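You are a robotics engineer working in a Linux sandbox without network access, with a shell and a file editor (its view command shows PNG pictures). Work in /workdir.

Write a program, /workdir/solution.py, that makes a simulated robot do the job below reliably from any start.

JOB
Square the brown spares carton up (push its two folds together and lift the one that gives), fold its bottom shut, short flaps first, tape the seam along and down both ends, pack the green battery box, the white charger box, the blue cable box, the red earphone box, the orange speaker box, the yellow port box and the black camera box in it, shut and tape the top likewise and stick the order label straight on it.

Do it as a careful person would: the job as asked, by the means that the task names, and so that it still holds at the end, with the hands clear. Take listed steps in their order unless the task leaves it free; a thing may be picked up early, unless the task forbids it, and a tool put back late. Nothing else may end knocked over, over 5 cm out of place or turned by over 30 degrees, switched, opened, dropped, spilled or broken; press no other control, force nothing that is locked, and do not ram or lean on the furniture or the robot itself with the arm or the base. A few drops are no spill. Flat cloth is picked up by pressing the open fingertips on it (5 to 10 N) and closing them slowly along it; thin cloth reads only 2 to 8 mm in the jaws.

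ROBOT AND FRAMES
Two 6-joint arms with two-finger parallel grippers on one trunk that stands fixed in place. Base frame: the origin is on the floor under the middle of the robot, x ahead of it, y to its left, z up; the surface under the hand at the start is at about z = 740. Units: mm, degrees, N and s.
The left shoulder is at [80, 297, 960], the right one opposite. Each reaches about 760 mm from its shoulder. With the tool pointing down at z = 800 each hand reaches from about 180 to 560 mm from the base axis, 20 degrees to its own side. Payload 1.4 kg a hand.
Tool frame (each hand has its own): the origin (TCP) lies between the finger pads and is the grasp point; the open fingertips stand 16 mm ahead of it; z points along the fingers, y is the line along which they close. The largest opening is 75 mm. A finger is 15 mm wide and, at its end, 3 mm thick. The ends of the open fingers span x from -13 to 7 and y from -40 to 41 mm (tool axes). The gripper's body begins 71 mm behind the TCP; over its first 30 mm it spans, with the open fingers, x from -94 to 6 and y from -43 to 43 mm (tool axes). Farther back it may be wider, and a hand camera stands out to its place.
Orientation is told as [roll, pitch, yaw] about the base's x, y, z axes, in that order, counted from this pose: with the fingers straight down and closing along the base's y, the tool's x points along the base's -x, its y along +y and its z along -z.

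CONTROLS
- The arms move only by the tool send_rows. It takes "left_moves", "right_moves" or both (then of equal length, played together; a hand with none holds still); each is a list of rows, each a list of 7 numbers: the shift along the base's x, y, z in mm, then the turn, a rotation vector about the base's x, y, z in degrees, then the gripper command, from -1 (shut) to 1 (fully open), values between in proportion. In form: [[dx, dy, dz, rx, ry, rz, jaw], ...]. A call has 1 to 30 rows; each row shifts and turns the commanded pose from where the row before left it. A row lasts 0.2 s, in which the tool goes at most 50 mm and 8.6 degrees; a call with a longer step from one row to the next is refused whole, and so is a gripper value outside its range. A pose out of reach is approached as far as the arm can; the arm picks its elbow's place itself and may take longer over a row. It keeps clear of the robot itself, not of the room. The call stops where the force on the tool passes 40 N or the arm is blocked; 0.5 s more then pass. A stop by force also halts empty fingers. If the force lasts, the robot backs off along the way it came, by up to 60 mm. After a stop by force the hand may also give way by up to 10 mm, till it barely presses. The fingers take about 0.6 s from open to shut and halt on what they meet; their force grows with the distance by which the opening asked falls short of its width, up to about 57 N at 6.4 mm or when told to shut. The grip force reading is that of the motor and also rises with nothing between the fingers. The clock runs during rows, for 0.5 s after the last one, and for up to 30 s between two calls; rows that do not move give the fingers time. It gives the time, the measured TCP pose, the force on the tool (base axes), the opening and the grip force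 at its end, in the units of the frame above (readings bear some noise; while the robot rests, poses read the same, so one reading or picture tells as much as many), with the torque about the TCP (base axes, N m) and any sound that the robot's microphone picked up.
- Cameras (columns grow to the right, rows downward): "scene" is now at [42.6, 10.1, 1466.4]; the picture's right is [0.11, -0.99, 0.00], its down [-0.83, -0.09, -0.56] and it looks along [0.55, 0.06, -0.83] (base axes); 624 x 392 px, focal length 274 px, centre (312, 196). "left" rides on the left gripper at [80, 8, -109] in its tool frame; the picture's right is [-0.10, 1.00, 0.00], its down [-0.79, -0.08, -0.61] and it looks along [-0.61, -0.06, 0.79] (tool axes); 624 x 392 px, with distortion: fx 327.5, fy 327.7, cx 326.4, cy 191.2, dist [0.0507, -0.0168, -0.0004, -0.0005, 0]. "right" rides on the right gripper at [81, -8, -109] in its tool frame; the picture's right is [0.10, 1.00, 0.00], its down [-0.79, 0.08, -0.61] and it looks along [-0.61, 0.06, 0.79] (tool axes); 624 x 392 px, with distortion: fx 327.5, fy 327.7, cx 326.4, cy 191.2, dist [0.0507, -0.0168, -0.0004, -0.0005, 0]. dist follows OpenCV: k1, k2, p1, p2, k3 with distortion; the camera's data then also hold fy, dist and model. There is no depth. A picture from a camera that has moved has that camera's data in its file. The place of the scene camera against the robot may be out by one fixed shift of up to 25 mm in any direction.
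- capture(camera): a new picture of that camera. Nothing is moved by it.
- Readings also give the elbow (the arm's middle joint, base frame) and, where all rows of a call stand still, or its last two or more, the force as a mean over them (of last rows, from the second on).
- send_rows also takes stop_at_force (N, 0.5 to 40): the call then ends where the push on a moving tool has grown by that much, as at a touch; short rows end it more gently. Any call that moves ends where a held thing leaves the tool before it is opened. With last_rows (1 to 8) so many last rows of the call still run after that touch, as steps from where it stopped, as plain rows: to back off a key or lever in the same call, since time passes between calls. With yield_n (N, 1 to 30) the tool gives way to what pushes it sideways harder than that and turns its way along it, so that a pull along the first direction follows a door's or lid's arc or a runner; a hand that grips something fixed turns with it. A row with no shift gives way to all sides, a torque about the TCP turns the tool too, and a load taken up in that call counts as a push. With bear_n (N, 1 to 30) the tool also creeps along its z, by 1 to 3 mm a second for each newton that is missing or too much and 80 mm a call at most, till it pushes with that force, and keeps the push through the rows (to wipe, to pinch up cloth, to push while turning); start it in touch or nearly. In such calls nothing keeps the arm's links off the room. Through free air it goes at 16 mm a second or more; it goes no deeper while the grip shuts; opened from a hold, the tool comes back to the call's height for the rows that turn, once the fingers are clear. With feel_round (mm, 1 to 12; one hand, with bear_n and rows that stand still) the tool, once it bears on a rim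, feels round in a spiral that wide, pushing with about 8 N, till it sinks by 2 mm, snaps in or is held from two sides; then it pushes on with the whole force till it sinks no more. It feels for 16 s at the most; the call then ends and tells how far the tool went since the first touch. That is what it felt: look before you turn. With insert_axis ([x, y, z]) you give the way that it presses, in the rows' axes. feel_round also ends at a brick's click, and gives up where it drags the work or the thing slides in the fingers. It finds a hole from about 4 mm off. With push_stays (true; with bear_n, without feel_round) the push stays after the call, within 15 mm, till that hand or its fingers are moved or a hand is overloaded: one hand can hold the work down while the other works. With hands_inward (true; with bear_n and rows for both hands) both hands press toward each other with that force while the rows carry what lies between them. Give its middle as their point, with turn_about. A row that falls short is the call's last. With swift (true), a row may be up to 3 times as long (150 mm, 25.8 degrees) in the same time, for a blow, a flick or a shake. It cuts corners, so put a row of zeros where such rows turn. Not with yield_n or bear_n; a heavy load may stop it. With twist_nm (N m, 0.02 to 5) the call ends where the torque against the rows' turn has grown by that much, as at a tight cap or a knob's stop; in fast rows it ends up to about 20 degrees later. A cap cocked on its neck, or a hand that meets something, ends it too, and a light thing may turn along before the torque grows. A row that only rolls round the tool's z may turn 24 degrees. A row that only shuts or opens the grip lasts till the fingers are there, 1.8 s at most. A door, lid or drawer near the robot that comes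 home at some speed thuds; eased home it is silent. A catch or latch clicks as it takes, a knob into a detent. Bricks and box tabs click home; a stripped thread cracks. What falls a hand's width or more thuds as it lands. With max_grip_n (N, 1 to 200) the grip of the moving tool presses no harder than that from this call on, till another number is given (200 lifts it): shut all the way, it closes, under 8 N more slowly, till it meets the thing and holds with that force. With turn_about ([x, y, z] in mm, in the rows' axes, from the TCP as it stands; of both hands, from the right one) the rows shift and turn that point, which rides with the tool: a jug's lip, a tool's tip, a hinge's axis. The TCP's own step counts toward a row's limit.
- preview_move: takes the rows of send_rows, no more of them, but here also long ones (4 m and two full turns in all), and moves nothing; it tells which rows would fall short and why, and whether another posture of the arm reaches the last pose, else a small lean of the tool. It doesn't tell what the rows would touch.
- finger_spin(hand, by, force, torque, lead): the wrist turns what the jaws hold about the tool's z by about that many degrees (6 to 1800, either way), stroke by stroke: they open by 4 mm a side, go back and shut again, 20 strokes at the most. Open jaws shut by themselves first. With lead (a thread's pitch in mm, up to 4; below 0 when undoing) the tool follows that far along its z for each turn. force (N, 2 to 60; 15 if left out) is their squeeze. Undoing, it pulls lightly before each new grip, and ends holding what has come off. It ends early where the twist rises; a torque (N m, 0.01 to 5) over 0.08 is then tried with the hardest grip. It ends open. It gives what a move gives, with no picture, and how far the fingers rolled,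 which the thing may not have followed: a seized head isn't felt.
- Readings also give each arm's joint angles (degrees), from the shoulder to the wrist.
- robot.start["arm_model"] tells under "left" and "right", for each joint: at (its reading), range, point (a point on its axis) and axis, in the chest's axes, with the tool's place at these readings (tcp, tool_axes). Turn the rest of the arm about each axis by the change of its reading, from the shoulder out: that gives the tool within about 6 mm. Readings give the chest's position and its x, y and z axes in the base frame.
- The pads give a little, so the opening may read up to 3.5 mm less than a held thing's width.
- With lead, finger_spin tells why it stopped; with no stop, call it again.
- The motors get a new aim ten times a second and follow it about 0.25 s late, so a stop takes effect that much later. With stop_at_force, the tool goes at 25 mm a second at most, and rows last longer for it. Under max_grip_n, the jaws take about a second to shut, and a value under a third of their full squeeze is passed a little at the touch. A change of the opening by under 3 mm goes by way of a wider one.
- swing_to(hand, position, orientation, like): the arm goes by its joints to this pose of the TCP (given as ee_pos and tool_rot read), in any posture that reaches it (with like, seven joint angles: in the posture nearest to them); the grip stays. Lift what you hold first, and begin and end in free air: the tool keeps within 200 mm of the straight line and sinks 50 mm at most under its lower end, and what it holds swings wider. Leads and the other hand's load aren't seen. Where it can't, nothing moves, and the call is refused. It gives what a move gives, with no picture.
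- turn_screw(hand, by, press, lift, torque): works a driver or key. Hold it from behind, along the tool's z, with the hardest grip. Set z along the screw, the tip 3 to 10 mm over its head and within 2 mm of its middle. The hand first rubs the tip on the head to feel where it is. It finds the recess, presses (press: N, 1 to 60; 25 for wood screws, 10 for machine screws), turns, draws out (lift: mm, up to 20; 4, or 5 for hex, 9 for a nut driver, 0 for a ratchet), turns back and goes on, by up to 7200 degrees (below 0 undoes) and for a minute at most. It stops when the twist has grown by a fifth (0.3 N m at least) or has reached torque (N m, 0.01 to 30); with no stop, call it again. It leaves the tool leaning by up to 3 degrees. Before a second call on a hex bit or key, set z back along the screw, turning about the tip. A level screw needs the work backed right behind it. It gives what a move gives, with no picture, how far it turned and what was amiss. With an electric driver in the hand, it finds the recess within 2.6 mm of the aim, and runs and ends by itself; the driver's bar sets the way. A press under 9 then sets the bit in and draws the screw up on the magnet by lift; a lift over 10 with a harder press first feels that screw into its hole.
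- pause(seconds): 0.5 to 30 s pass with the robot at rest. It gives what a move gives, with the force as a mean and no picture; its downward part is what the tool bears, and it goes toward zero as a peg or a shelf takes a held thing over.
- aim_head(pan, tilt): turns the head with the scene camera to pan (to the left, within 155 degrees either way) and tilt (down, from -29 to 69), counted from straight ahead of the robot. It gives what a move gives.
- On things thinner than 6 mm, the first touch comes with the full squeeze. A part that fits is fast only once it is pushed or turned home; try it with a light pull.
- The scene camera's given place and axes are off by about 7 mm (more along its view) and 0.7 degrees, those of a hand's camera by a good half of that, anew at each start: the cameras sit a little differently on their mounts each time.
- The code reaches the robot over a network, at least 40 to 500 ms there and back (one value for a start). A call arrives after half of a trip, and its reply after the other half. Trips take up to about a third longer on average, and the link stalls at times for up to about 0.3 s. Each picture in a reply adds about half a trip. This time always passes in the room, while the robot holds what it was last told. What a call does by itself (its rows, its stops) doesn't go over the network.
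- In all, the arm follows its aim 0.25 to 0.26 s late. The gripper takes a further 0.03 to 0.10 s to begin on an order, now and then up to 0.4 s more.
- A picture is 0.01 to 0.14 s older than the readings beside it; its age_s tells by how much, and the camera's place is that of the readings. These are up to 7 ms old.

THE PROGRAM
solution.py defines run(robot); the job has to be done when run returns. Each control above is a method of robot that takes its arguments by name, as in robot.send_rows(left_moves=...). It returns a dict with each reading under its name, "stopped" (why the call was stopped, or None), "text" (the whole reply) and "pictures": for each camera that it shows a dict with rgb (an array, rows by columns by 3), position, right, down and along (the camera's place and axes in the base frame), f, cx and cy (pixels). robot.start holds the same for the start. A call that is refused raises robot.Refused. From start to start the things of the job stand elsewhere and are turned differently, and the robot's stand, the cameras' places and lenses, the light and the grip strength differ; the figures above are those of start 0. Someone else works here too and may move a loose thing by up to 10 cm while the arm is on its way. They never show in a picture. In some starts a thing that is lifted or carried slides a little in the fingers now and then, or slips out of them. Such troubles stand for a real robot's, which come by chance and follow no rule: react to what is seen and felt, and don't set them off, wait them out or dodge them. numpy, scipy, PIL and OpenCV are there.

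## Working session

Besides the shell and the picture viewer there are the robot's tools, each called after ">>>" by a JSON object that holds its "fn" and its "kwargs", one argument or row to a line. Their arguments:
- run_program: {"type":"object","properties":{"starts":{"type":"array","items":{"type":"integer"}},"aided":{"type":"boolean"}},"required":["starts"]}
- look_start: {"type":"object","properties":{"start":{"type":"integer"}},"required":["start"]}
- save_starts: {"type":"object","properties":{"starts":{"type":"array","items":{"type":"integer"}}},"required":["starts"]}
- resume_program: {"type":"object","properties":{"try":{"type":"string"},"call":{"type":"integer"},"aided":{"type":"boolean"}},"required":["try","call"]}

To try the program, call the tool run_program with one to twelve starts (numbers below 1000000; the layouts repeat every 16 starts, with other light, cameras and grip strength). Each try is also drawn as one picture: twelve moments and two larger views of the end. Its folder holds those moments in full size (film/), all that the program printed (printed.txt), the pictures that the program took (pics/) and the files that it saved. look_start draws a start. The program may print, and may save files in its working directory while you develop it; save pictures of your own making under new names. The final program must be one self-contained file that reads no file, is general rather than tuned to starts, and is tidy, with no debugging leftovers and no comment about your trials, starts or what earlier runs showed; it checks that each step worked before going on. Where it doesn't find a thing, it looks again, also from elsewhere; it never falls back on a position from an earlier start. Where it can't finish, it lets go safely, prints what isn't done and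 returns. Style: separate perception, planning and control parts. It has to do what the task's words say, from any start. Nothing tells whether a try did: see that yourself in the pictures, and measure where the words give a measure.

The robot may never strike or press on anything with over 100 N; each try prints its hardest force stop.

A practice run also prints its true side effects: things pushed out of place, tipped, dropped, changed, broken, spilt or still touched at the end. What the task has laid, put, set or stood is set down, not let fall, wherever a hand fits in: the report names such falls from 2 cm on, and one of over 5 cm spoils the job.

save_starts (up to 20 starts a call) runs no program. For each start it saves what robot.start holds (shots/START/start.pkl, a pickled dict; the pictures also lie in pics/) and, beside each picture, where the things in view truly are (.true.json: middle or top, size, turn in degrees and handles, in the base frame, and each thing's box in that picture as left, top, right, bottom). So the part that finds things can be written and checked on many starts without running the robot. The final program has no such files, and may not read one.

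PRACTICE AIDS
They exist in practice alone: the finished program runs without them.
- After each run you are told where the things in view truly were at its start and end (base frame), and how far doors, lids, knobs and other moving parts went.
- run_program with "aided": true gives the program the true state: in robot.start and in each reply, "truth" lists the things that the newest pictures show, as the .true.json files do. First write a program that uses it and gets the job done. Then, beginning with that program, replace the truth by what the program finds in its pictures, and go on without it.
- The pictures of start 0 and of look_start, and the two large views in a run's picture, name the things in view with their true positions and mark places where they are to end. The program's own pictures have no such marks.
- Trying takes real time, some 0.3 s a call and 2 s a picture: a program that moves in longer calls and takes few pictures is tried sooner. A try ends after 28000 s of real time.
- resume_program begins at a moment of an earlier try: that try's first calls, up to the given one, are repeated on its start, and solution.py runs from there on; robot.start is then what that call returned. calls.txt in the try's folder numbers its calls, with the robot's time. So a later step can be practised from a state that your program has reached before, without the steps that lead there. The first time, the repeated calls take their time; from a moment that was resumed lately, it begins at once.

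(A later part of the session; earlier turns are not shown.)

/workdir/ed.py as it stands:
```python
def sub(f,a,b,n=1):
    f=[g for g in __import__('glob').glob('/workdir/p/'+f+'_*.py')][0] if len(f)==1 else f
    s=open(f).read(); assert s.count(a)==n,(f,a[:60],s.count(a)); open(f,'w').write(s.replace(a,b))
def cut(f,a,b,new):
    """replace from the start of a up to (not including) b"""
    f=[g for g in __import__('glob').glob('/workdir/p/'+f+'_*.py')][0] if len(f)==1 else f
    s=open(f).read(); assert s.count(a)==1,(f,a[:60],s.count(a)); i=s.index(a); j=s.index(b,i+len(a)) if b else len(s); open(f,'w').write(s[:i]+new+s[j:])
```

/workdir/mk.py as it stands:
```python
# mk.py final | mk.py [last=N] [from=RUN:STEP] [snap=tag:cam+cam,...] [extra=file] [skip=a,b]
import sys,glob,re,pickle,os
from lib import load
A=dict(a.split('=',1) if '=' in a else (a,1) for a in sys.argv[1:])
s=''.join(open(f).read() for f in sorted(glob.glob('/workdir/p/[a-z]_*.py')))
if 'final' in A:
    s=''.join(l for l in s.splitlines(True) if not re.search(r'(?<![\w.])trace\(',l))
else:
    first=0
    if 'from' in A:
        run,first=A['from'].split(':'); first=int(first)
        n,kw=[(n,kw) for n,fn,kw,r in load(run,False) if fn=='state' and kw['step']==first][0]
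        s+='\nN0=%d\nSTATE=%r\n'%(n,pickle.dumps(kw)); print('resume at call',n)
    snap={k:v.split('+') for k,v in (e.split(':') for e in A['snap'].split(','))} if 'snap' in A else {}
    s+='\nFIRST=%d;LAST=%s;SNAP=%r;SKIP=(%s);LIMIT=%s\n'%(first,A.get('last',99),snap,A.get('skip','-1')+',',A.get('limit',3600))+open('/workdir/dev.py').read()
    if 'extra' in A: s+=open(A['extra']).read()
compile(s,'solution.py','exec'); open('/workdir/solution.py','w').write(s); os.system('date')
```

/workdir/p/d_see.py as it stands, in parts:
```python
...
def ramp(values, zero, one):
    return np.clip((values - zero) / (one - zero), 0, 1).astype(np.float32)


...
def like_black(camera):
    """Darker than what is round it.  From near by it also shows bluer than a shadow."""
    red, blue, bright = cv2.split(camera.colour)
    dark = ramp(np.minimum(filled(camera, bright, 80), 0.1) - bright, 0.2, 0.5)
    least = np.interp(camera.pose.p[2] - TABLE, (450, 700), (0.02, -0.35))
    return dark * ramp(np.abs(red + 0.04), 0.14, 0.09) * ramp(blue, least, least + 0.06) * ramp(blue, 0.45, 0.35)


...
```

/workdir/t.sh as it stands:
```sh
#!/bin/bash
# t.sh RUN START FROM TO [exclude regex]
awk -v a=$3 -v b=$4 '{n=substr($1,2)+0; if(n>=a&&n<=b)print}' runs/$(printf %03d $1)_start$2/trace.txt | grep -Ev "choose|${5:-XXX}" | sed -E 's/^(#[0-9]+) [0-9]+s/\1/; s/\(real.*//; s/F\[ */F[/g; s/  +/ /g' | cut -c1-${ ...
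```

```bash
cd /workdir && sed -n '1,165p' p/e_find.py; cat coll.py sv.py | head -90
```

```text
# ======================================================================================================
# Perception: finding the things, and calibration
# ======================================================================================================

def settle(cameras, likeness, model, pose):
    """Refine where a thing lies on its level.  Returns the pose and how well its outline fits."""
    x, quality = fit(cameras, likeness, lambda x: model(pose.moved(*x)), (15, 15, 10))
    return pose.moved(*x), quality


def table_tint(camera):
    """The table's colour: the commonest pale one in front of the robot."""
    colours = camera.colours_at(grid((350, 700), (-480, 350), TABLE, 80))
    colours = colours[(np.abs(colours[:, 0] - colours[:, 1] - 0.15) < 0.2) & (colours[:, 2] > np.median(colours[:, 2]) - 0.4)]
    near = np.abs(colours[::20, None, :2] - colours[:, :2]).max(-1) < 0.025
    return np.median(colours[near[near.sum(1).argmax()]], axis=0)


def tint_round(camera, ground):
    """The table's colour, as it shows round the flat carton."""
    band = ground(grid((-180, 180), (-340, 170), 0, 80))
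    return np.median(camera.without(flat_parts(ground)).colours_at(band), axis=0)


def card_tint(cameras, ground):
    """What the table's colour must be for one camera, judged by its pictures of the flat carton."""
    patch = ground(grid((-100, 100), (-250, 80), 10))
    return np.median(np.vstack([camera.colours_at(patch) for camera in cameras]), axis=0) - CARD_COLOUR


def flat_parts(ground):
    return Carton.lying(ground, Carton.FLAT).parts()


def find_flat_carton(camera):
    """The frame under the long wall on which the flat carton lies, or None."""
    score, ground = search(camera, like_card(camera), flat_parts, level(450, 0, TABLE), 280, range(-40, 41, 4), 6)
    ground, quality = settle([camera], like_card, flat_parts, ground)
    return ground if score > 0.5 and quality > 0.5 else None


def find_carton(cameras, guesses, reach):
    """The opened carton, which is looked for in the first picture and fitted to all of them; or None."""
    maps = [like_card(camera) for camera in cameras]

    def searched(guess):
        parts = [guess.pose.inv()(part) for part in guess.parts()]
        score, pose = search(cameras[0], maps[0], lambda pose: [pose(part) for part in parts], guess.pose, reach, range(-30, 31, 6), 6)
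        return score, guess.at(pose)

    def card_covered(carton):
        return sum((camera.silhouette(carton.parts()) * camera.free * (3 * seen - 2)).sum() for camera, seen in zip(cameras, maps))
    likely = sorted(map(searched, guesses), key=lambda found: -found[0])[:3]
    quality, carton = fit_carton(cameras, max((fit_carton(cameras, guess)[1] for _, guess in likely), key=card_covered))
    trace("carton", len(cameras), likely[0][0], quality, carton)
    return carton if quality > 0.35 else None


def fit_carton(cameras, carton):
    """Refine the carton's place, its corner and the flaps that stand up.  Returns how well it fits, and the carton."""
    standing, upper = carton.stands, carton.flaps[carton.upper]

    def varied(x):
        other = Carton(carton.pose.moved(*x[:3]), max(carton.corner + x[3], Carton.FLAT), carton.flaps)
        rise = Carton.WIDE / 2 * (sin(other.corner) - sin(carton.corner))
        return other.folded(*(upper + x[4:] * (upper < 60))) if standing else other.at(other.pose.shifted(UP * rise))
    x, quality = fit(cameras, like_card, lambda x: varied(x).parts(), (15, 15, 8, 10, 4, 4, 4, 4)[:8 if standing else 4], (14, 10, 7, 4, 3))
    return quality, varied(x)


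def find_table(camera, ground):
    def parts(table):
        return [World.top(table).corners]
    seen = np.maximum(cv2.medianBlur(like_table(camera), 5), camera.silhouette(flat_parts(ground)))
    _, table = search(camera, np.maximum(seen, 0.3), parts, level(*ground.p + (130, -90, 0)), 150, [0], 10)
    x, _ = fit([camera], like_table, lambda x: parts(table.moved(*x)), (30, 30, 1), (20, 12, 8, 4, 3))
    return table.moved(*x)


def find_board(camera, table):
    """The foot of the leaflet's board.  Only what shows against the table tells it from the wall."""
    def parts(board):
        return [World.leaflet(board, 110).corners]
    paper = like_paper(camera) * camera.silhouette([World.top(table).corners])
    seen = np.maximum(paper, np.minimum(filled(camera, paper, 130), like_card(camera)))
    _, board = search(camera, seen, parts, table.moved(60, 0, 0), 160, range(-21, 22, 3), 6)
    x, _ = fit([camera], lambda _: seen, lambda x: parts(board.moved(*x)), (40, 15, 5), (24, 12, 6, 3))
    return board.moved(*x)


def find_gun(cameras, near, reach, turns):
    score, gun = max((search(camera, like_gun(camera), Gun.parts, near, reach, turns, 4) for camera in cameras), key=lambda found: found[0])
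    gun, quality = settle(cameras, like_gun, Gun.parts, gun)
    trace("gun", len(cameras), score, quality, gun)
    return gun if score > 0.25 and quality > 0.4 else None


def find_label(camera, near, reach, turns):
    score, label = search(camera, like_paper(camera), Label.parts, near, reach, turns, 3)
    label, quality = settle([camera], like_paper, Label.parts, label)
    trace("label", score, quality, label)
    return label if score > 0.45 and quality > 0.4 else None


def find_box(camera, box, reach):
    """A box that lies within reach of where it is thought to be.  Returns a score (1 at best) and the box in its place."""
    def parts(pose):
        return [box.at(pose).corners]
    seen, pose = like_box(camera, box), box.pose
    if reach > 40:
        pose = search(camera, seen, parts, pose, reach, range(0, 180, 30), 4)[1]
    score, pose = search(camera, seen, parts, Pose(pose.p, box.pose.R), 10 if reach > 40 else reach, range(-90, 90, 5), 1.5)
    x, _ = fit([camera], lambda _: seen, lambda x: parts(pose.moved(*x)), (3, 3, 4), (4, 3, 2))
    return score, box.at(pose.moved(*x))


def find_boxes(camera, world, names):
    """Those of the named boxes that show on the table, other than where they were missed before the last time."""
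    known = [World.leaflet(world.board), Label.feeder(world.feeder), Gun.blocks(world.gun)[2], *world.boxes.values()]
    camera = camera.without([block.corners for block in known] + Label.parts(world.feeder) + world.carton.parts() + Gun.parts(world.gun))
    camera.free *= camera.silhouette(World.tiles(world.table), 1)
    found = {}
    for name in sorted(names, key=lambda name: name in ("white", "black")):
        taken = [box.corners for box in [*found.values(), *[box for box in world.missed[:-1] if box.name == name]]]
        score, box = find_box(camera.without(taken), Box(name, world.table.shifted(UP * Box.SIZES[name][2] / 2)), 500)
        trace("boxes", (score, box))
        if score > 0.5:
            found[name] = box
    return found


def find_packed(camera, lid, box, others):
    """A box that lies anywhere on its level in the open carton, whose walls tint the light.  Returns a score and the box in its place."""
    inside = span(lid, (-Carton.LONG / 2, Carton.LONG / 2), (-Carton.WIDE / 2, Carton.WIDE / 2), (-Carton.HIGH, -40))
    camera.free *= camera.silhouette([inside.corners])
    camera.tint = np.median(camera.raw_colour[camera.free > 0], axis=0) - CARD_COLOUR
    return find_box(camera.without([lid(other.corners) for other in others]), box, 200)


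def tape_share(camera, lid, start, end):
    """How much of a line in the lid's frame shows tape, which is redder than the card beside it, or else glossy."""
    points = np.linspace(start, end, 40) + np.outer((-52, -44, -6, 0, 6, 44, 52), (0, 1, 0))[:, None]
    colours = sample(camera.colour, camera.project(lid(points)))
    red, blue, bright = (colours[2:5].mean(0) - colours[[0, 1, 5, 6]].mean(0)).T
    return (red + 0.3 * np.abs(blue) + 0.15 * np.maximum(bright, 0) > 0.045).mean()


def fingertip_pixels(cameras, expected):
    """Where the fingertips show in a hand's pictures: the tops of what stays dark in all of them."""
    bright = np.sort([camera.raw_colour[..., 2] for camera in cameras], axis=0)[-2:].mean(0)
    tips = []
    for u, v in expected.round().astype(int):
        patch = np.exp(cv2.resize(bright[v - 30:v + 40, u - 35:u + 35], None, fx=4, fy=4, interpolation=cv2.INTER_CUBIC))
        dark = patch < (np.percentile(patch, 2) + np.median(patch[:60])) / 2
        _, labels, stats, _ = cv2.connectedComponentsWithStats(dark.astype(np.uint8))
        finger = 1 + stats[1:, cv2.CC_STAT_AREA].argmax()
        top = stats[finger, cv2.CC_STAT_TOP]
        middle = np.nonzero(labels[top:top + 12] == finger)[1].mean() + 0.5
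        tips.append((u - 35.5 + middle / 4, v - 30.5 + top / 4))
    return np.array(tips)


class Calibration:
    """Works out the errors of both arms and all cameras from pictures of the flat carton and the table.

# collect survey scene pictures and hand views of boxes from runs into cache/
import os,sys,re
from off import *
os.makedirs('cache',exist_ok=True)
for d in sorted(glob.glob('runs/*')):
    m=re.match(r'runs/(\d+)_start(\d+)',d)
    if not m or int(m[1])<35: continue
    k='%d_%s'%(int(m[1]),m[2]); f='cache/%s.pkl'%k
    if os.path.exists(f) or not os.path.exists(d+'/trace.txt'): continue
    tr=open(d+'/trace.txt').read(); C=cams(k); S=states(k); out={'scene':[], 'box':[], 'packed':[]}
    def pack(c): return dict(rgb=np.uint8(c.rgb),K=c.K,dist=c.dist,pose=freeze(c.pose),tint=c.tint,free=np.uint8(c.free),truth=c.truth,name=c.name)
    g=S[max(S)].gauge if S else np.zeros(3)
    if '== 0' in tr and C: out['scene'].append(pack(C[min(C)]))
    for n,name,x,y in re.findall(r'#(\d+) \d+s box \([-\d.]+ (\D\D\D)(-?\d+),(-?\d+)',tr):
        if int(n) in C: out['box'].append((int(n),[b for b in Box.SIZES if b.startswith(name)][0],pack(C[int(n)])))
    for n,name in re.findall(r'#(\d+) \d+s packed \([-\d.]+ (\D\D\D)',tr):
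        J=[j for j in S.values() if j.call<int(n)]
        if int(n) in C and J: out['packed'].append((int(n),[b for b in Box.SIZES if b.startswith(name)][0],pack(C[int(n)]),freeze(J[-1].world.carton.lid)))
    out['gauge']=g; pickle.dump(out,open(f,'wb'))
import sys
from off import *
def unpack(d):
    c=object.__new__(Camera); c.__dict__.update(d); c.rgb=np.float32(c.rgb); c.free=np.float32(c.free); c.pose=thaw(d['pose']); return c
def survey(i,c):
    T=c.truth; c.tint=t0=table_tint(c); g=find_flat_carton(c)
    if g is None: return print(i,'no carton')
    c.tint=tint_round(c,g); w=World(); w.carton=Carton.lying(g,2.2); w.table=find_table(c,g); w.board=find_board(c,w.table)
    off=g.p-T['carton']['centre'] if T else np.zeros(3); off[2]=0
    def err(P,n,per,dy): 
        if P is None: return 'NONE'
        if n not in T: return '?' if T else ''
        e=P.p-off-T[n]['centre']; a=wrap(P.yaw-T[n]['yaw']-dy,per)
        return '' if np.hypot(*e[:2])<18 and abs(a)<14 else '%d,%d/%d'%(*e[:2],a)
    w.gun=find_gun([c.without(w.carton.parts())],w.table@Pose((-100,-250,Gun.LYING)),260,range(-40,131,8))
    w.feeder=find_label(c.without([World.leaflet(w.board).corners]),w.table@level(100,-300,75,-40),160,range(-60,61,5))
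    out={'gun':err(w.gun,'red tape gun',360,0),'label':err(w.feeder,'order label',180,90)}
    if w.gun is not None and w.feeder is not None:
        B=find_boxes(c,w,Box.SIZES)
        for n in Box.SIZES:
            k=[k for k in T if k.startswith(n) and k.endswith('box')]
            vis=k and sample(c.free,c.project(np.array([[T[k[0]]['centre']]],float)))[0,0]>0.5
            out[n]=err(B[n].pose,k[0] if k else '',180,90) if n in B else 'NONE' if vis else 'hid'
    print(i,'dt',(100*(c.tint-t0)).round(),'t-g',(w.table.p-w.gun.p)[:2].round() if w.gun else '','bd',w.table.inv()(w.board.p)[:2].round(),' '.join(k+':'+v for k,v in out.items() if v),flush=True)
    return w
def cached(pat='*'):
    for f in sorted(glob.glob('cache/%s.pkl'%pat)): yield f[6:-4],pickle.load(open(f,'rb'))
if __name__=='__main__':
    for k,o in cached(sys.argv[2] if len(sys.argv)>2 else '*'):
        if sys.argv[1]=='scene':
            for d in o['scene']: survey(k,unpack(d))
        else:
            line=[]
            for n,name,d in o['box']:
                c=unpack(d); t=[t for q,t in c.truth.items() if q.startswith(name) and q.endswith('box')]
                if not t: continue
                P=level(*(t[0]['centre']+o['gauge']),t[0]['yaw']+90); s,b=find_box(c,Box(name,P.moved(6,-5,10)),30)
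                e=b.pose.p-P.p; a=wrap(b.pose.yaw-P.yaw,180)
                line.append('%d:%s %.2f %d,%d/%d'%(n,name[:3],s,*e[:2],a) if s<.6 or np.hypot(*e[:2])>7 or abs(a)>5 else '.')
            if line: print(k,' '.join(line),flush=True)
    if sys.argv[1]=='box':
        for k,o in cached(sys.argv[2] if len(sys.argv)>2 else '*'):
            line=[]; order=list(Planner.STOWAGE)
            for n,name,d,lid in o.get('packed',[]):
                lid=thaw(lid); r=[]
                for m in Box.SIZES:
                    c=unpack(d); t=[t for q,t in c.truth.items() if q.startswith(m) and q.endswith('box')]
                    inside=t and np.abs(lid.inv()(t[0]['centre']+o['gauge'])[:2]/(120,85)).max()<1
                    if m==name and inside or order.index(m)>=order.index(name) and not inside:
                        oth=[Box(q.split()[0],lid.inv()@level(*(u['centre']+o['gauge']),u['yaw']+90)) for q,u in c.truth.items() if q.endswith('box') and q.split()[0] in order[:order.index(name)+(m!=name)] and (m!=name or q.split()[0]!=Planner.STOWAGE[m][1])]; s,b=find_packed(c,lid,Box(m,level(*lid.p[:2],t[0]['centre'][2] if inside else lid.p[2]-80,lid.yaw)),oth)
                        if inside: r.append('%s %.2f/%d'%(m[:3],s,np.hypot(*(b.pose.p-o['gauge']-t[0]['centre'])[:2])))
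                        elif s>.2: r.append('(FALSE %s %.2f)'%(m[:3],s))
                line+=r
            if line: print(k,' '.join(line))
```

```bash
cd /workdir && grep -n "class Block" -A32 p/a_geometry.py | head -80; cat > e1.py <<'E'
from ed import *
sub('d',"ramp(np.abs(red + 0.04), 0.14, 0.09)","ramp(np.abs(red), 0.2, 0.13)")
E
PYTHONPATH=. python3 e1.py; OMP_NUM_THREADS=1 timeout 500 python3 coll.py; OMP_NUM_THREADS=1 timeout 300 python3 sv.py box '55_*'
```

```text
134:class Block:
135-    """A cuboid round the origin of its pose."""
136-
137-    def __init__(self, pose, size):
138-        self.pose, self.size = pose, np.asarray(size, float)
139-
140-    @property
141-    def corners(self):
142-        return self.pose(CUBE * self.size / 2)
143-
144-    @property
145-    def balls(self):
146-        """Points all over it, as balls of no size."""
147-        return np.c_[self.pose(LATTICE * self.size / 2), np.zeros(len(LATTICE))]
148-
149-
150-def span(frame, x, y, z):
151-    """The block that fills the given ranges of a frame."""
152-    low, high = np.array([x, y, z], float).T
153-    return Block(frame @ Pose((low + high) / 2), np.abs(high - low))
154-
155-
156-def carried(pose, balls):
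157-    """Balls (rows of x, y, z, radius) mapped out of a frame."""
158-    return np.column_stack([pose(balls[:, :3]), balls[:, 3]])
159-
160-
161-class Solids:
162-    """Blocks to measure distances to."""
163-
164-    def __init__(self, blocks):
165-        self.axes = np.array([block.pose.R.T for block in blocks]).reshape(-1, 3, 3)
166-        self.centres = np.array([block.pose.p @ block.pose.R for block in blocks]).reshape(-1, 3, 1)
55_34 . . . . .
55_35 . . . 63:ora 0.92 4,-8/0 . 223:gre 0.54 9,8/-80 . . . . . . . . . . . . . . 360:bla 0.00 -24,-35/-80 364:bla 0.00 -24,-35/-80 368:bla 0.00 -24,-35/-80 430:bla 0.00 -24,-35/-80 434:bla 0.00 -24,-35/-80
55_36 . . . .
55_37 . . . . 60:blu 0.94 7,1/0 . . . 296:yel 0.92 -7,-2/0 . . .
55_39 . . . . . . . . . . . . . . 346:whi 0.48 -21,-35/-75
55_40 . . . . . . . . . . . 280:whi 0.59 0,6/-89 282:whi 0.43 -9,11/-89 284:whi 0.60 5,-3/88 286:whi 0.39 3,1/88 288:whi 0.48 -12,8/0 290:whi 0.60 -3,-6/-89 301:whi 0.57 -4,-3/89 319:whi 0.59 -1,6/89 321:whi 0.48 -16,8/9 324:whi 0.61 -3,-6/-89 326:whi 0.58 -3,-8/-89
55_41 . . . 58:gre 0.91 0,-7/0 . . . . . 251:yel 0.77 -6,5/2 . . . . . . .
55_43 . . . . . . . . . 338:bla 0.48 -2,0/0 . . .
55_44 . . . . . . . . . . 309:whi 0.79 4,0/43 319:whi 0.84 -2,2/-16 321:whi 0.53 -5,-3/-31 323:whi 0.55 -10,-2/-17 341:whi 0.53 -9,-2/-33 360:whi 0.56 -8,3/-57 379:whi 0.54 2,-3/36
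55_45 . . . . 229:gre 0.84 -2,7/0 . 241:gre 0.85 -7,0/0 . . . . . .
55_46 . . . . . .
55_47 . .
55_34 gre 0.40/7 (FALSE whi 0.58) (FALSE red 0.20) gre 0.12/149 (FALSE whi 0.50) (FALSE blu 0.34) (FALSE ora 0.49) gre 0.12/151 (FALSE whi 0.49) (FALSE blu 0.28) (FALSE ora 0.51) gre 0.12/148 (FALSE whi 0.52) (FALSE blu 0.30) (FALSE ora 0.58)
55_35 gre 0.89/0 (FALSE whi 0.24) (FALSE red 0.21) (FALSE whi 0.29) blu 0.85/1 (FALSE red 0.21) (FALSE ora 0.25) yel 0.71/5 red 0.73/1 whi 0.59/7 bla 0.17/106 (FALSE ora 0.26) bla 0.54/1 (FALSE ora 0.25) bla 0.53/1 (FALSE ora 0.25) bla 0.54/1
55_37 gre 0.87/2 (FALSE whi 0.36) (FALSE red 0.21) (FALSE ora 0.20) blu 0.83/5 (FALSE ora 0.20) (FALSE whi 0.27) yel 0.30/5 (FALSE whi 0.28) red 0.69/2 whi 0.80/0 bla 0.36/5 bla 0.50/2 bla 0.31/1 bla 0.49/2
55_39 gre 0.23/2 gre 0.58/2 (FALSE whi 0.49) (FALSE red 0.21) (FALSE whi 0.58) (FALSE whi 0.22) blu 0.89/3 (FALSE red 0.20) (FALSE bla 0.21) (FALSE ora 0.23) yel 0.20/4 (FALSE whi 0.34) red 0.71/2 (FALSE ora 0.24) (FALSE whi 0.38) (FALSE ora 0.22) (FALSE whi 0.37) (FALSE whi 0.41) (FALSE ora 0.20)
55_40 gre 0.89/3 (FALSE whi 0.34) (FALSE red 0.20) (FALSE ora 0.20) (FALSE whi 0.27) blu 0.84/4 (FALSE ora 0.20) (FALSE whi 0.34) (FALSE ora 0.25) yel 0.73/1 (FALSE whi 0.33) red 0.73/2 (FALSE whi 0.45) (FALSE whi 0.40) (FALSE bla 0.21)
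55_41 gre 0.85/4 (FALSE whi 0.23) (FALSE red 0.21) (FALSE whi 0.35) blu 0.91/0 (FALSE ora 0.21) (FALSE red 0.20) (FALSE ora 0.25) yel 0.76/4 red 0.76/2 (FALSE ora 0.20) whi 0.61/0 (FALSE ora 0.21) (FALSE ora 0.30) bla 0.67/1 ora 0.67/10
55_43 gre 0.86/2 (FALSE whi 0.33) (FALSE red 0.21) blu 0.86/3 (FALSE ora 0.20) (FALSE whi 0.37) (FALSE ora 0.24) yel 0.76/4 (FALSE whi 0.47) red 0.81/2 whi 0.66/9 (FALSE ora 0.23) bla 0.68/5 ora 0.58/12
55_44 gre 0.90/1 (FALSE whi 0.51) (FALSE red 0.21) (FALSE whi 0.54) (FALSE red 0.21) (FALSE whi 0.32) blu 0.79/1 (FALSE whi 0.20) (FALSE ora 0.24) yel 0.80/6 (FALSE whi 0.28) red 0.75/0 (FALSE ora 0.21) (FALSE whi 0.40) (FALSE ora 0.25) (FALSE whi 0.40) (FALSE ora 0.25) (FALSE bla 0.20) (FALSE whi 0.41) (FALSE ora 0.25)
55_45 gre 0.90/1 (FALSE whi 0.37) (FALSE red 0.21) (FALSE whi 0.21) blu 0.87/2 (FALSE ora 0.21) yel 0.37/2 (FALSE whi 0.25) red 0.70/3 whi 0.68/1 bla 0.34/7 ora 0.66/1
```

```bash
cd /workdir && W=230 ./t.sh 55 34 190 204 'choose'; echo; W=230 ./t.sh 55 39 210 225 'choose'
```

```text
#190 box (0.91 gre548,53(e4,0,0/1))
#192 took L(miss[5,1,4] F[-0.4 -0.2 -0.2] w53.5) 54
#194 carton 1 0.75 0.71 [265,-6,792] h-90 Z[0,0,1] a85 f[4,0,4,20] TRUE e[-17,9,3] r[0,23,0] a87 fb90 lb90
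#197 put L(miss[-1,-9,11] F[0.8 0. -2.8] w53.5)
#200 !! heard: thud, thud
#201 packed (0.40 gre321,-99(e5,-7,0/-6)) [91,55,-88]
#201 failed the green box is not in the carton

#211 box (0.84 gre547,230(e-3,4,0/0))
#213 took L(miss[4,3,1] F[-0.4 -0.4 0.2] w53.3) 54
#215 carton 1 0.75 0.89 [465,-23,792] h-92 Z[0,0,1] a88 f[0,0,6,-5] TRUE e[8,-3,-15] r[0,-11,-1] a87 bb90 fb90 lb90
#218 put L(miss[-1,0,14] F[1.6 -2. -4.1] w53.3)
#222 packed (0.25 gre495,-105(e6,-1,-4/-11)TILT7) [80,36,-88]
#222 failed the green box is not in the carton
```

```bash
cd /workdir && W=200 ./t.sh 55 34 160 189 'zzz'; echo; W=200 ./t.sh 55 39 176 210 'zzz'; cat v.py | head -30
```

```text
#163 carton 3 0.94 0.76 [440,19,876] h-90 Z[0,0,-1] a86 f[90,90,90,90] TRUE e[0,0,-1] r[0,0,0] a87 fb90 lb90 rb91
#165 carton 1 0.88 0.99 [440,21,876] h-90 Z[0,0,-1] a88 f[90,90,90,90] TRUE e[1,2,-1] r[0,0,0] a87 lb90 rb91
#166 pinched L(miss[-4,0,-6] F[0.4 -7.2 0.4] w0.0) R(miss[2,2,1] F[-1.2 5.8 0.9] w0.0)
#167 carried L(miss[-9,-1,2] F[1.2 -6.6 0.7] w0.0) R(miss[-1,1,4] F[0.2 7. 0.1] w0.0)
#172 carton 3 0.84 0.84 [434,19,828] h-90 Z[-1,0,0] a86 f[90,90,90,90] TRUE e[-1,0,0] r[0,0,0] a87 fb90 lb90
#174 carton 1 0.81 0.96 [435,20,828] h-90 Z[-1,0,0] a87 f[90,90,90,90] TRUE e[0,1,0] r[0,0,0] a87 bb90 fb90
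#175 pinched L(miss[1,1,-2] F[-2.1 -5.6 2.4] w0.0) R(miss[2,1,0] F[-3. 5.5 2.5] w0.0)
#176 carried L(miss[-2,2,6] F[1.1 -8.2 -0.6] w0.0) R(miss[-8,2,12] F[0.5 8.1 -3.8] w0.0)
#181 carton 3 0.52 0.39 [266,-9,792] h-89 Z[0,0,1] a91 f[4,1,2,21] TRUE e[-16,6,3] r[0,23,0] a87 
#181 == 9 pack the green box 
#181 shifting gre674,-6(e-2,-1,0/1)
#181 slide (left gre539,59(e-137,65,0/1))
#183 box (0.95 gre680,-2(e4,3,0/1))
#185 slid L(miss[0,-2,2] F[-0.7 0.5 -6.2] w5.2)
#188 box (0.75 gre550,54(e5,2,0/1))

#180 carton 3 0.86 0.58 [486,-29,876] h-30 Z[0,0,-1] a87 f[90,90,90,90] TRUE e[-3,-2,-1] r[0,0,0] a87 bb90 fb90 lb90 rb90
#182 taped (1.00 1.00 1.00)
#182 == 8 stand the carton upright 
#184 carton 1 0.62 1.05 [487,-26,876] h-31 Z[0,0,-1] a87 f[90,90,90,90] TRUE e[-2,1,-1] r[0,0,-1] a87 fb90 lb90 rb90
#185 pinched L(miss[-5,1,-3] F[6.2 -3.4 1.1] w0.1) R(miss[2,1,-11] F[-7.4 2.2 1.6] w0.1)
#186 carried L(miss[7,2,2] F[-1.5 -6.7 0.8] w0.1) R(miss[-5,3,-8] F[1.6 7. 0.9] w0.1)
#191 carton 3 0.89 0.60 [494,-22,876] h-94 Z[0,0,-1] a87 f[90,90,90,90] TRUE e[-3,-2,-1] r[0,0,-1] a87 fb90 lb90 rb90
#193 carton 1 0.83 0.99 [496,-22,876] h-93 Z[0,0,-1] a87 f[90,90,90,90] TRUE e[-1,-2,-1] r[0,0,0] a87 lb90 rb90
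#194 pinched L(miss[2,0,0] F[-2.2 -5.8 1.6] w0.0) R(miss[1,3,1] F[-4. 3.8 2.6] w0.0)
#195 carried L(miss[-6,-2,4] F[0.7 -6.9 -0.2] w0.0) R(miss[-4,2,3] F[0.3 6.6 0.4] w0.0)
#200 carton 3 0.79 0.41 [476,-24,828] h-91 Z[-1,0,0] a87 f[90,90,90,90] TRUE e[8,-2,-9] r[0,-12,0] a87 rb90
#202 carton 1 0.75 0.73 [479,-24,828] h-92 Z[-1,0,0] a88 f[90,90,90,90] TRUE e[11,-2,-9] r[0,-13,0] a87 lb90 rb90
#203 pinched L(miss[1,-1,-2] F[-1.7 -5.7 2.1] w0.0) R(miss[2,2,2] F[-2.7 4.7 1.9] w0.0)
#204 carried L(miss[5,-2,7] F[0.2 -7.3 -0.6] w0.0) R(miss[0,2,8] F[0.1 7.1 -0.4] w0.0)
#209 carton 3 0.78 0.47 [461,-25,792] h-90 Z[0,0,1] a89 f[-1,1,6,-7] TRUE e[4,-4,-15] r[0,-11,1] a87 
#209 == 9 pack the green box 
# usage: v.py run cols scale items...   item: callno | callno:crop(x0,y0,x1,y1) | all | scene | hands ; scene pictures are cropped by default
import sys; from lib import *
C=caps(load(sys.argv[1])); cols=int(sys.argv[2]); sc=float(sys.argv[3]); ims=[]; scrop=(130,40,530,300)
for it in sys.argv[4:]:
    if it.startswith('c='): scrop=tuple(map(int,it[2:].split(','))); continue
    k,*cr=it.split(':')
    if '-' in k: a,b=map(int,k.split('-')); sel=[c for c in C if a<=c[0]<=b]
    else: sel=[c for c in C if c[0]>0 and (k=='all' or c[1]==k or (k=='hands' and c[1]!='scene')) or str(c[0])==k]
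    for n,c,cam,r in sel:
        im=cam.rgb; box=tuple(map(int,cr[0].split(','))) if cr else scrop if c=='scene' else None
        if box: im=im[box[1]:box[3],box[0]:box[2]]
        f=sc*min(624/im.shape[1],392/im.shape[0]); im=cv2.resize(im,None,fx=f,fy=f,interpolation=cv2.INTER_CUBIC if f>1 else cv2.INTER_AREA)
        im=(255*(im/255.)**0.75).astype(np.uint8)
        cv2.putText(im,f'{n} {c}',(3,14),0,0.5,(255,255,0),1); ims.append(im)
save('o',tile(ims,cols)); print([(c[0],c[1][0]) for c in C] if not ims else len(ims))
```

```bash
cd /workdir && python3 v.py 55_34 3 0.62 179-181 && cp pics/o.png pics/o1.png && python3 v.py 55_39 3 0.62 198-200 207-209 && python3 -c "
import cv2,numpy as np
a=cv2.imread('pics/o1.png');b=cv2.imread('pics/o.png');w=max(a.shape[1],b.shape[1])
f=lambda i:np.pad(i,((0,0),(0,w-i.shape[1]),(0,0)))
cv2.imwrite('pics/o.png',np.vstack([f(a),f(b)]))"
```

```text
3
6
```

View /workdir/pics/o.png

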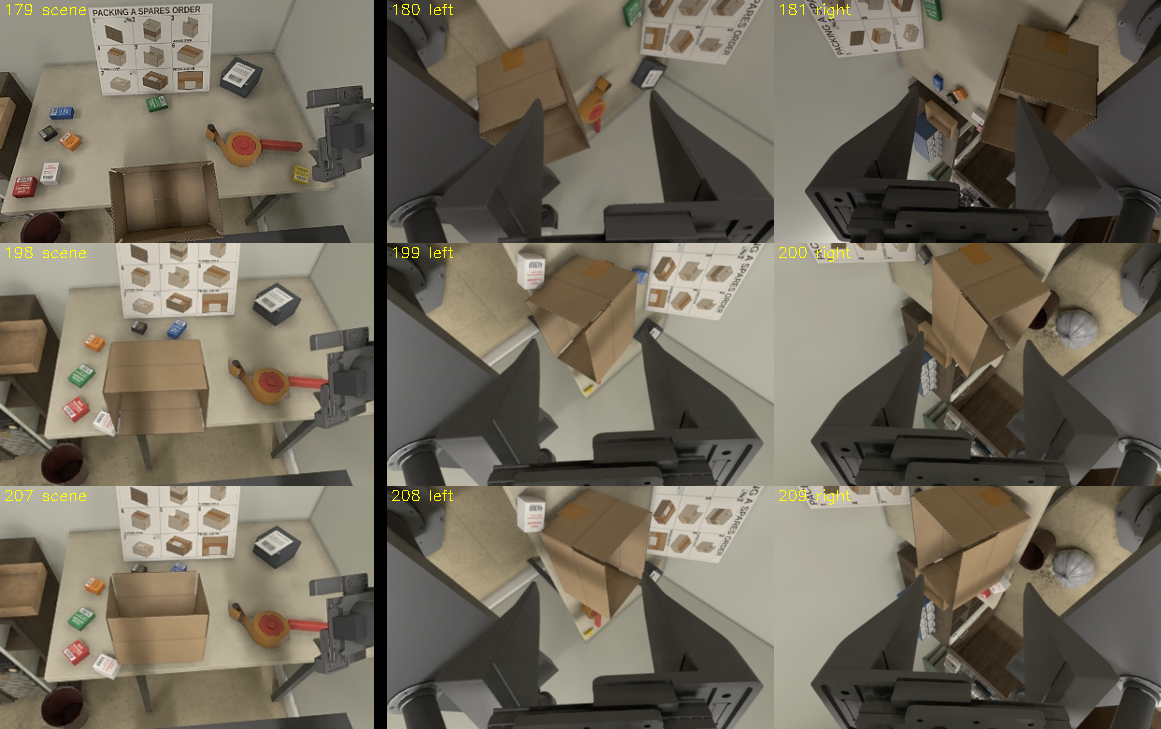

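```bash
cd /workdir && W=200 ./t.sh 55 39 25 75 'choose|squeezed'; grep -h "shifting\|slide " runs/055_start39/trace.txt | head -20
```

```text
#29 calibration (6 6) 0.94 gauge[3,0,0] table[678,-188,740] [ 0.2 0.2 -0.2 -1. 1.6 3.3][-3,-1,1] [ 0. -0.5 0.6 -1. 1.5 -2.2][3,6,1]
#29 == 1 find the things 
#32 gun 1 0.62 0.91 [553,-453,769]/5(?)
#33 label 0.61 0.59 [779,-456,815]/-56(e-4,2,0/1)
#34 boxes (0.63 gre551,221(e1,-6,0/0))
#34 boxes (0.79 blu725,-105(e0,-3,0/-2))
#34 boxes (0.86 red427,224(e3,-7,0/0))
#34 boxes (0.66 ora677,182(e-4,-8,0/80))
#34 boxes (0.73 yel482,-412(e-1,2,0/-3))
#34 boxes (0.74 whi384,126(e3,-3,0/-2))
#34 boxes (0.67 bla743,30(e-2,-5,0/4))
#34 work [493,-20,740] -32 14
#34 parking [450,-393,769]/80 13
#34 == 2 clear the place of work 
#34 shifting whi384,126(e3,-3,0/-2)
#34 slide None
#34 shifting yel482,-412(e-1,2,0/-3)
#34 slide (right yel412,-411(e-71,3,0/-3))
#37 box (0.82 yel482,-413(e-1,0,0/0))
#39 slid R(miss[-1,2,-2] F[-2.2 0. -4.3] w6.1)
#42 box (0.86 yel414,-408(e-1,0,0/0))
#42 shifting yel414,-408(e-1,0,0/0)
#44 box (0.96 yel415,-407(e0,2,0/0))
#46 took R(miss[-1,-1,-1] F[-0.3 0.2 1.5] w41.6) 42
#50 put R(miss[-1,-5,4] F[0.2 0.7 -0.9] w41.6)
#54 box (0.92 yel383,-595(e2,2,0/0))
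#54 == 3 square the carton up 
#54 squaring (-25) (-20 24) [0,0,0] 18
#56 carton 1 0.82 0.96 [511,-170,747] h-100 Z[1,0,0] a2 f[0,0,0,0] TRUE e[0,1,0] r[0,0,0] a2 
#58 down L(miss[-1,5,3] F[0.8 -1.4 -3.1] w0.2) R(miss[0,2,2] F[0. -0.1 -0.9] w48.4)
#61 !! stopped in row 22 (left hand): the arm was blocked (hand on something outside); the commanded pose is now the measured one
#61 failed stopped in row 22 (left hand): the arm was blocked (hand on something outside); the commanded pose is now the measured one
#71 carton 3 0.87 0.50 [509,-158,747] h-100 Z[1,0,0] a2 f[0,0,0,0] TRUE e[-1,5,0] r[0,0,1] a2 
#72 gun 1 0.64 0.95 [552,-453,769]/5(?)
#72 squaring (-25) (-20 24) [0,0,0] 22
#74 carton 1 0.82 0.95 [510,-163,747] h-101 Z[1,0,0] a2 f[0,0,0,0] TRUE e[0,0,0] r[0,0,0] a2 
#34 71s shifting whi384,126(e3,-3,0/-2)
#34 71s slide None
#34 71s shifting yel482,-412(e-1,2,0/-3)
#34 71s slide (right yel412,-411(e-71,3,0/-3))
#42 89s shifting yel414,-408(e-1,0,0/0)
#233 521s shifting blu725,-105(e0,-3,0/-2)
#233 521s slide (right blu634,-198(e-91,-97,0/-2))
#240 538s shifting blu634,-193(e4,-1,0/-1)
#269 597s shifting blu624,-200(e-6,-2,0/1)
#344 740s shifting whi384,126(e20,-9,0/21)
```

```bash
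cd /workdir && for d in runs/05[0-5]_*; do awk -v d=${d#runs/} '/== 8/{f=1} /== 9/{f=0} f&&/carton 3/{s=s" "$7$8"/"$6; t=$14} END{if(s)print d,s,t}' $d/trace.txt; done | cut -c1-170
```

```text
051_start34  [440,17,876]h-28/0.78 r[0,0,0]
051_start35  [413,-22,876]h-26/0.59 r[0,0,0]
051_start36  [409,-20,876]h-30/0.48 r[0,0,0]
051_start38  [413,21,876]h-27/0.60 r[0,0,0]
051_start42  [410,14,876]h-26/0.59 r[0,0,0]
055_start34  [440,19,876]h-90/0.76 [434,19,828]h-90/0.84 [266,-9,792]h-89/0.39 r[0,23,0]
055_start35  [420,-20,876]h-92/0.64 [411,-21,828]h-91/0.66 [365,-20,792]h-92/0.77 r[0,0,0]
055_start36  [399,-47,876]h-23/0.48 [399,-48,876]h-22/0.52 [399,-49,876]h-22/0.51 r[0,0,0]
055_start37  [424,-21,876]h-90/0.58 [417,-23,828]h-89/0.78 [374,-22,792]h-90/0.72 r[0,0,0]
055_start39  [494,-22,876]h-94/0.60 [476,-24,828]h-91/0.41 [461,-25,792]h-90/0.47 r[0,-11,1]
055_start40  [420,21,876]h-91/0.64 [413,17,828]h-90/0.77 [364,-21,792]h-90/0.80 r[0,0,0]
055_start41  [438,-22,876]h-91/0.62 [429,-22,828]h-90/0.65 [386,-19,792]h-91/0.66 r[0,0,0]
055_start43  [421,-11,876]h-90/0.68 [416,-14,828]h-90/0.74 [367,-21,792]h-90/0.73 r[0,0,0]
055_start44  [423,-21,876]h-91/0.66 [359,-29,828]h-93/0.83 [369,-21,828]h-91/0.83 [349,-21,792]h-91/0.74 r[0,0,0]
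055_start45  [430,-19,876]h-92/0.71 [421,-22,828]h-91/0.78 [383,-21,792]h-92/0.82 r[0,0,0]
055_start47  [412,-24,876]h-27/0.60 [411,-24,876]h-27/0.62 [411,-23,876]h-27/0.63 r[0,0,-1]
```

```bash
cd /workdir && ls runs/055_start34 | head; cat xs.py; sed -n '174,178p' runs/055_start34/calls.txt | cut -c1-300; W=200 ./t.sh 55 44 170 230 'zzz'
```

```text
calls.txt
film
film.png
log.pkl
pics
printed.txt
solution.py
trace.txt
Rig.ROWS=6
_take=Rig.take
def take(self,reply):
    _take(self,reply); self.robot.capture(camera='scene'); t=true_carton(D['T'])
    if t: say('   snap %s h%d Z%s a%d %s'%(fmt(t.pose.p+D['gauge']),t.lid.yaw,fmt(t.pose.R[:,2]*57),t.corner,t.named),*[fmt(t.pose.inv()(a.pose(TIP)-D['gauge'])) for a in self.arms.values()])
    return reply
Rig.take=take
174 427.5 s capture
175 430.5 s send_rows
176 436.7 s send_rows
177 438.7 s send_rows
178 443.8 s send_rows
#171 carton 3 0.83 0.72 [415,-29,876] h-26 Z[0,0,-1] a88 f[90,90,90,90] TRUE e[-1,-1,-1] r[0,0,0] a87 bb90 fb90 lb90 rb90
#173 taped (1.00 1.00 1.00)
#173 == 8 stand the carton upright 
#176 carton 1 0.63 0.85 [414,-29,876] h-25 Z[0,0,-1] a87 f[90,90,90,90] TRUE e[-3,-2,-1] r[0,0,1] a87 fb90 lb90 rb90
#177 pinched L(miss[-3,4,-2] F[7.2 -4.8 -1.8] w0.0) R(miss[1,-3,-8] F[-6.9 3.1 1.2] w0.1)
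#178 carried L(miss[6,2,2] F[-0.8 -7.6 -0.2] w0.0) R(miss[-6,6,-4] F[1.9 6.7 -0.1] w0.1)
#183 carton 3 0.85 0.66 [423,-21,876] h-91 Z[0,0,-1] a88 f[90,90,90,90] TRUE e[-1,-2,-1] r[0,0,0] a87 fb90 lb90 rb90
#185 carton 1 0.82 0.89 [423,-22,876] h-90 Z[0,0,-1] a87 f[90,90,90,90] TRUE e[-1,-2,-1] r[0,0,0] a87 lb90 rb90
#186 pinched L(miss[1,-3,0] F[-2.7 -4.1 2.7] w0.0) R(miss[-3,2,-2] F[-1.5 5.3 1.5] w0.1)
#187 carried L(miss[-5,-38,51] F[-0.1 -1.5 -7.5] w0.0) R(miss[-12,43,53] F[0.8 0.5 -7.5] w0.1)
#192 carton 3 0.74 0.83 [359,-29,828] h-93 Z[-1,0,0] a88 f[90,90,90,90] TRUE e[-2,-1,0] r[0,0,1] a87 fb90 rb90
#194 carton 1 0.78 0.92 [360,-29,828] h-93 Z[-1,0,0] a87 f[90,90,90,90] TRUE e[0,-2,0] r[0,0,0] a87 fb90
#195 pinched L(miss[0,-2,0] F[-0.8 -5.2 2.6] w0.0) R(miss[0,2,1] F[-0.3 4.9 3. ] w0.1)
#196 carried L(miss[-1,-1,2] F[0.8 -8.2 -1.6] w0.0) R(miss[-3,5,4] F[0.3 6. 0. ] w0.1)
#201 carton 3 0.81 0.83 [369,-21,828] h-91 Z[-1,0,0] a88 f[90,90,90,90] TRUE e[-2,-2,0] r[0,0,0] a87 fb90
#203 carton 1 0.78 0.89 [370,-21,828] h-91 Z[-1,0,0] a88 f[90,90,90,90] TRUE e[0,-2,0] r[0,0,0] a87 fb90
#204 pinched L(miss[1,-3,2] F[-0.1 -6.4 0.8] w0.1) R(miss[-5,2,-1] F[0.3 6. 0.8] w0.1)
#205 carried L(miss[-4,-7,37] F[-0.4 -10.5 -9. ] w0.1) R(miss[-14,20,49] F[1.1 6.4 -8.4] w0.1)
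#210 carton 3 0.71 0.74 [349,-21,792] h-91 Z[0,0,1] a87 f[3,11,2,2] TRUE e[-1,-1,0] r[0,0,0] a87 rt11
#210 == 9 pack the green box 
#212 box (0.87 gre464,192(e-1,0,0/0))
#214 took L(miss[5,2,3] F[0.8 -0.8 -1.8] w53.0) 54
#216 carton 1 0.79 0.89 [353,-21,792] h-92 Z[0,0,1] a87 f[3,12,-1,6] TRUE e[3,-1,0] r[0,0,0] a87 bb90 fb90 lb90
#219 put L(miss[2,0,4] F[0.7 -1.7 -3.2] w53.0)
#223 packed (0.89 gre378,-90(e0,-1,0/0)) [69,31,-88]
#223 == 10 pack the blue box 
#223 shifting blu587,323(e-3,-4,0/1)
#225 box (0.92 blu594,326(e5,0,0/1))
#226 !! left hand out of reach, approached as far as the arm can: row 1 (row 1: joint 4 at its end (1 is at the shoulder); short by 4.0 mm and 0.0 degrees)
#226 failed the left hand fell short of its way
#228 !! stopped in row 3 (left hand): the force on the tool passed its limit at 40 N (the readings are from after the stop); the commanded pose is now the measured one
```

```bash
cd /workdir && python3 mk.py from=55_44:8 last=8 extra=xs.py
```

```text
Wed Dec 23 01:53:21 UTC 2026
resume at call 173
```

>>> {"fn": "resume_program", "kwargs": {
  "try": "055_start44",
  "call": 173,
  "aided": true
}}

```text
start 44: the program ran to its end; ended at 533 s after 184 calls; force stops 0; side effects: none; picture: runs/060_start44/film.png
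truly, at the start (base frame, mm): brown spares carton middle [411.0, -13.0, 742.0], turned -88.0 degrees; green battery box middle [467.0, 193.0, 749.0], turned -117.0 degrees; brown spares carton inside top [367.0, -15.0, 828.0], turned -88.0 degrees; white charger box middle [581.0, 145.0, 757.0], turned 12.0 degrees; blue cable box middle [591.0, 327.0, 752.0], turned -174.0 degrees; red earphone box middle [292.0, 251.0, 754.0], turned -63.0 degrees; orange speaker box middle [272.0, 159.0, 753.0], turned -174.0 degrees; yellow port box middle [288.0, -342.0, 750.0], turned -72.0 degrees; black camera box middle [381.0, 210.0, 751.0], turned -159.0 degrees; order label middle [641.0, -430.0, 815.0], turned -135.0 degrees; brown spares carton front bottom flap middle [318.0, -16.0, 742.0], turned to 0.0 degrees (shut 90.0, open 0.0); brown spares carton back bottom flap middle [324.0, -186.0, 752.0], turned to 0.0 degrees (shut 90.0, open 0.0); brown spares carton left bottom flap middle [320.0, 19.0, 749.0], turned to 0.0 degrees (shut 90.0, open 0.0); brown spares carton back wall middle [418.0, -183.0, 752.0], turned to 178.0 degrees (shut 90.0, open 0.0); brown spares carton left wall middle [410.0, 22.0, 749.0], turned to 2.0 degrees (shut 90.0, open 0.0); brown spares carton front top flap middle [505.0, -9.0, 742.0], turned to 0.0 degrees (shut 90.0, open 0.0)
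truly, at the end (base frame, mm): brown spares carton middle [443.0, -21.0, 792.0], turned -92.0 degrees; green battery box middle [467.0, 193.0, 749.0], turned -117.0 degrees; brown spares carton inside top [356.0, -18.0, 748.0], turned -92.0 degrees; white charger box middle [588.0, 139.0, 763.0], turned 153.0 degrees; blue cable box middle [591.0, 327.0, 752.0], turned -174.0 degrees; red earphone box middle [292.0, 251.0, 754.0], turned -63.0 degrees; orange speaker box middle [273.0, 173.0, 753.0], turned -162.0 degrees; yellow port box middle [288.0, -342.0, 750.0], turned -72.0 degrees; black camera box middle [381.0, 210.0, 751.0], turned -159.0 degrees; order label middle [641.0, -430.0, 815.0], turned -135.0 degrees; brown spares carton right top flap middle [352.0, -142.0, 882.0], turned to 1.3 degrees (shut 90.0, open 0.0); brown spares carton left top flap middle [360.0, 99.0, 882.0], turned to 1.2 degrees (shut 90.0, open 0.0); brown spares carton back top flap middle [270.0, -22.0, 886.0], turned to 0.6 degrees (shut 90.0, open 0.0); brown spares carton right wall middle [352.0, -143.0, 792.0], turned to 87.8 degrees (shut 90.0, open 0.0); red tape gun middle [400.0, -309.0, 769.0], turned 55.0 degrees; brown spares carton left wall middle [360.0, 100.0, 792.0], turned to 87.8 degrees (shut 90.0, open 0.0)
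truly, parts that move: brown spares carton front bottom flap turns from 90 (shut) to 0 (open) degrees: 0 at the start, -0.3 to 90.3 on the way, 90.1 at the end; brown spares carton back bottom flap turns from 90 (shut) to 0 (open) degrees: 0 at the start, 0 to 90.3 on the way, 90.1 at the end; brown spares carton left bottom flap turns from 90 (shut) to 0 (open) degrees: 0 at the start, 0 to 146.4 on the way, 89.8 at the end; brown spares carton back wall turns from 90 (shut) to 0 (open) degrees: 178 at the start, 45 to 178 on the way, 92.2 at the end; brown spares carton left wall turns from 90 (shut) to 0 (open) degrees: 2 at the start, 2 to 135 on the way, 87.8 at the end; brown spares carton front top flap turns from 90 (shut) to 0 (open) degrees: 0 at the start, 0 to 4.6 on the way, 1.3 at the end; brown spares carton back top flap turns from 90 (shut) to 0 (open) degrees: 0 at the start, 0 to 0.6 on the way, 0.6 at the end; brown spares carton left top flap turns from 90 (shut) to 0 (open) degrees: 0 at the start, 0 to 10.1 on the way, 1.2 at the end
#357 532s end real 129 cpu 5
```

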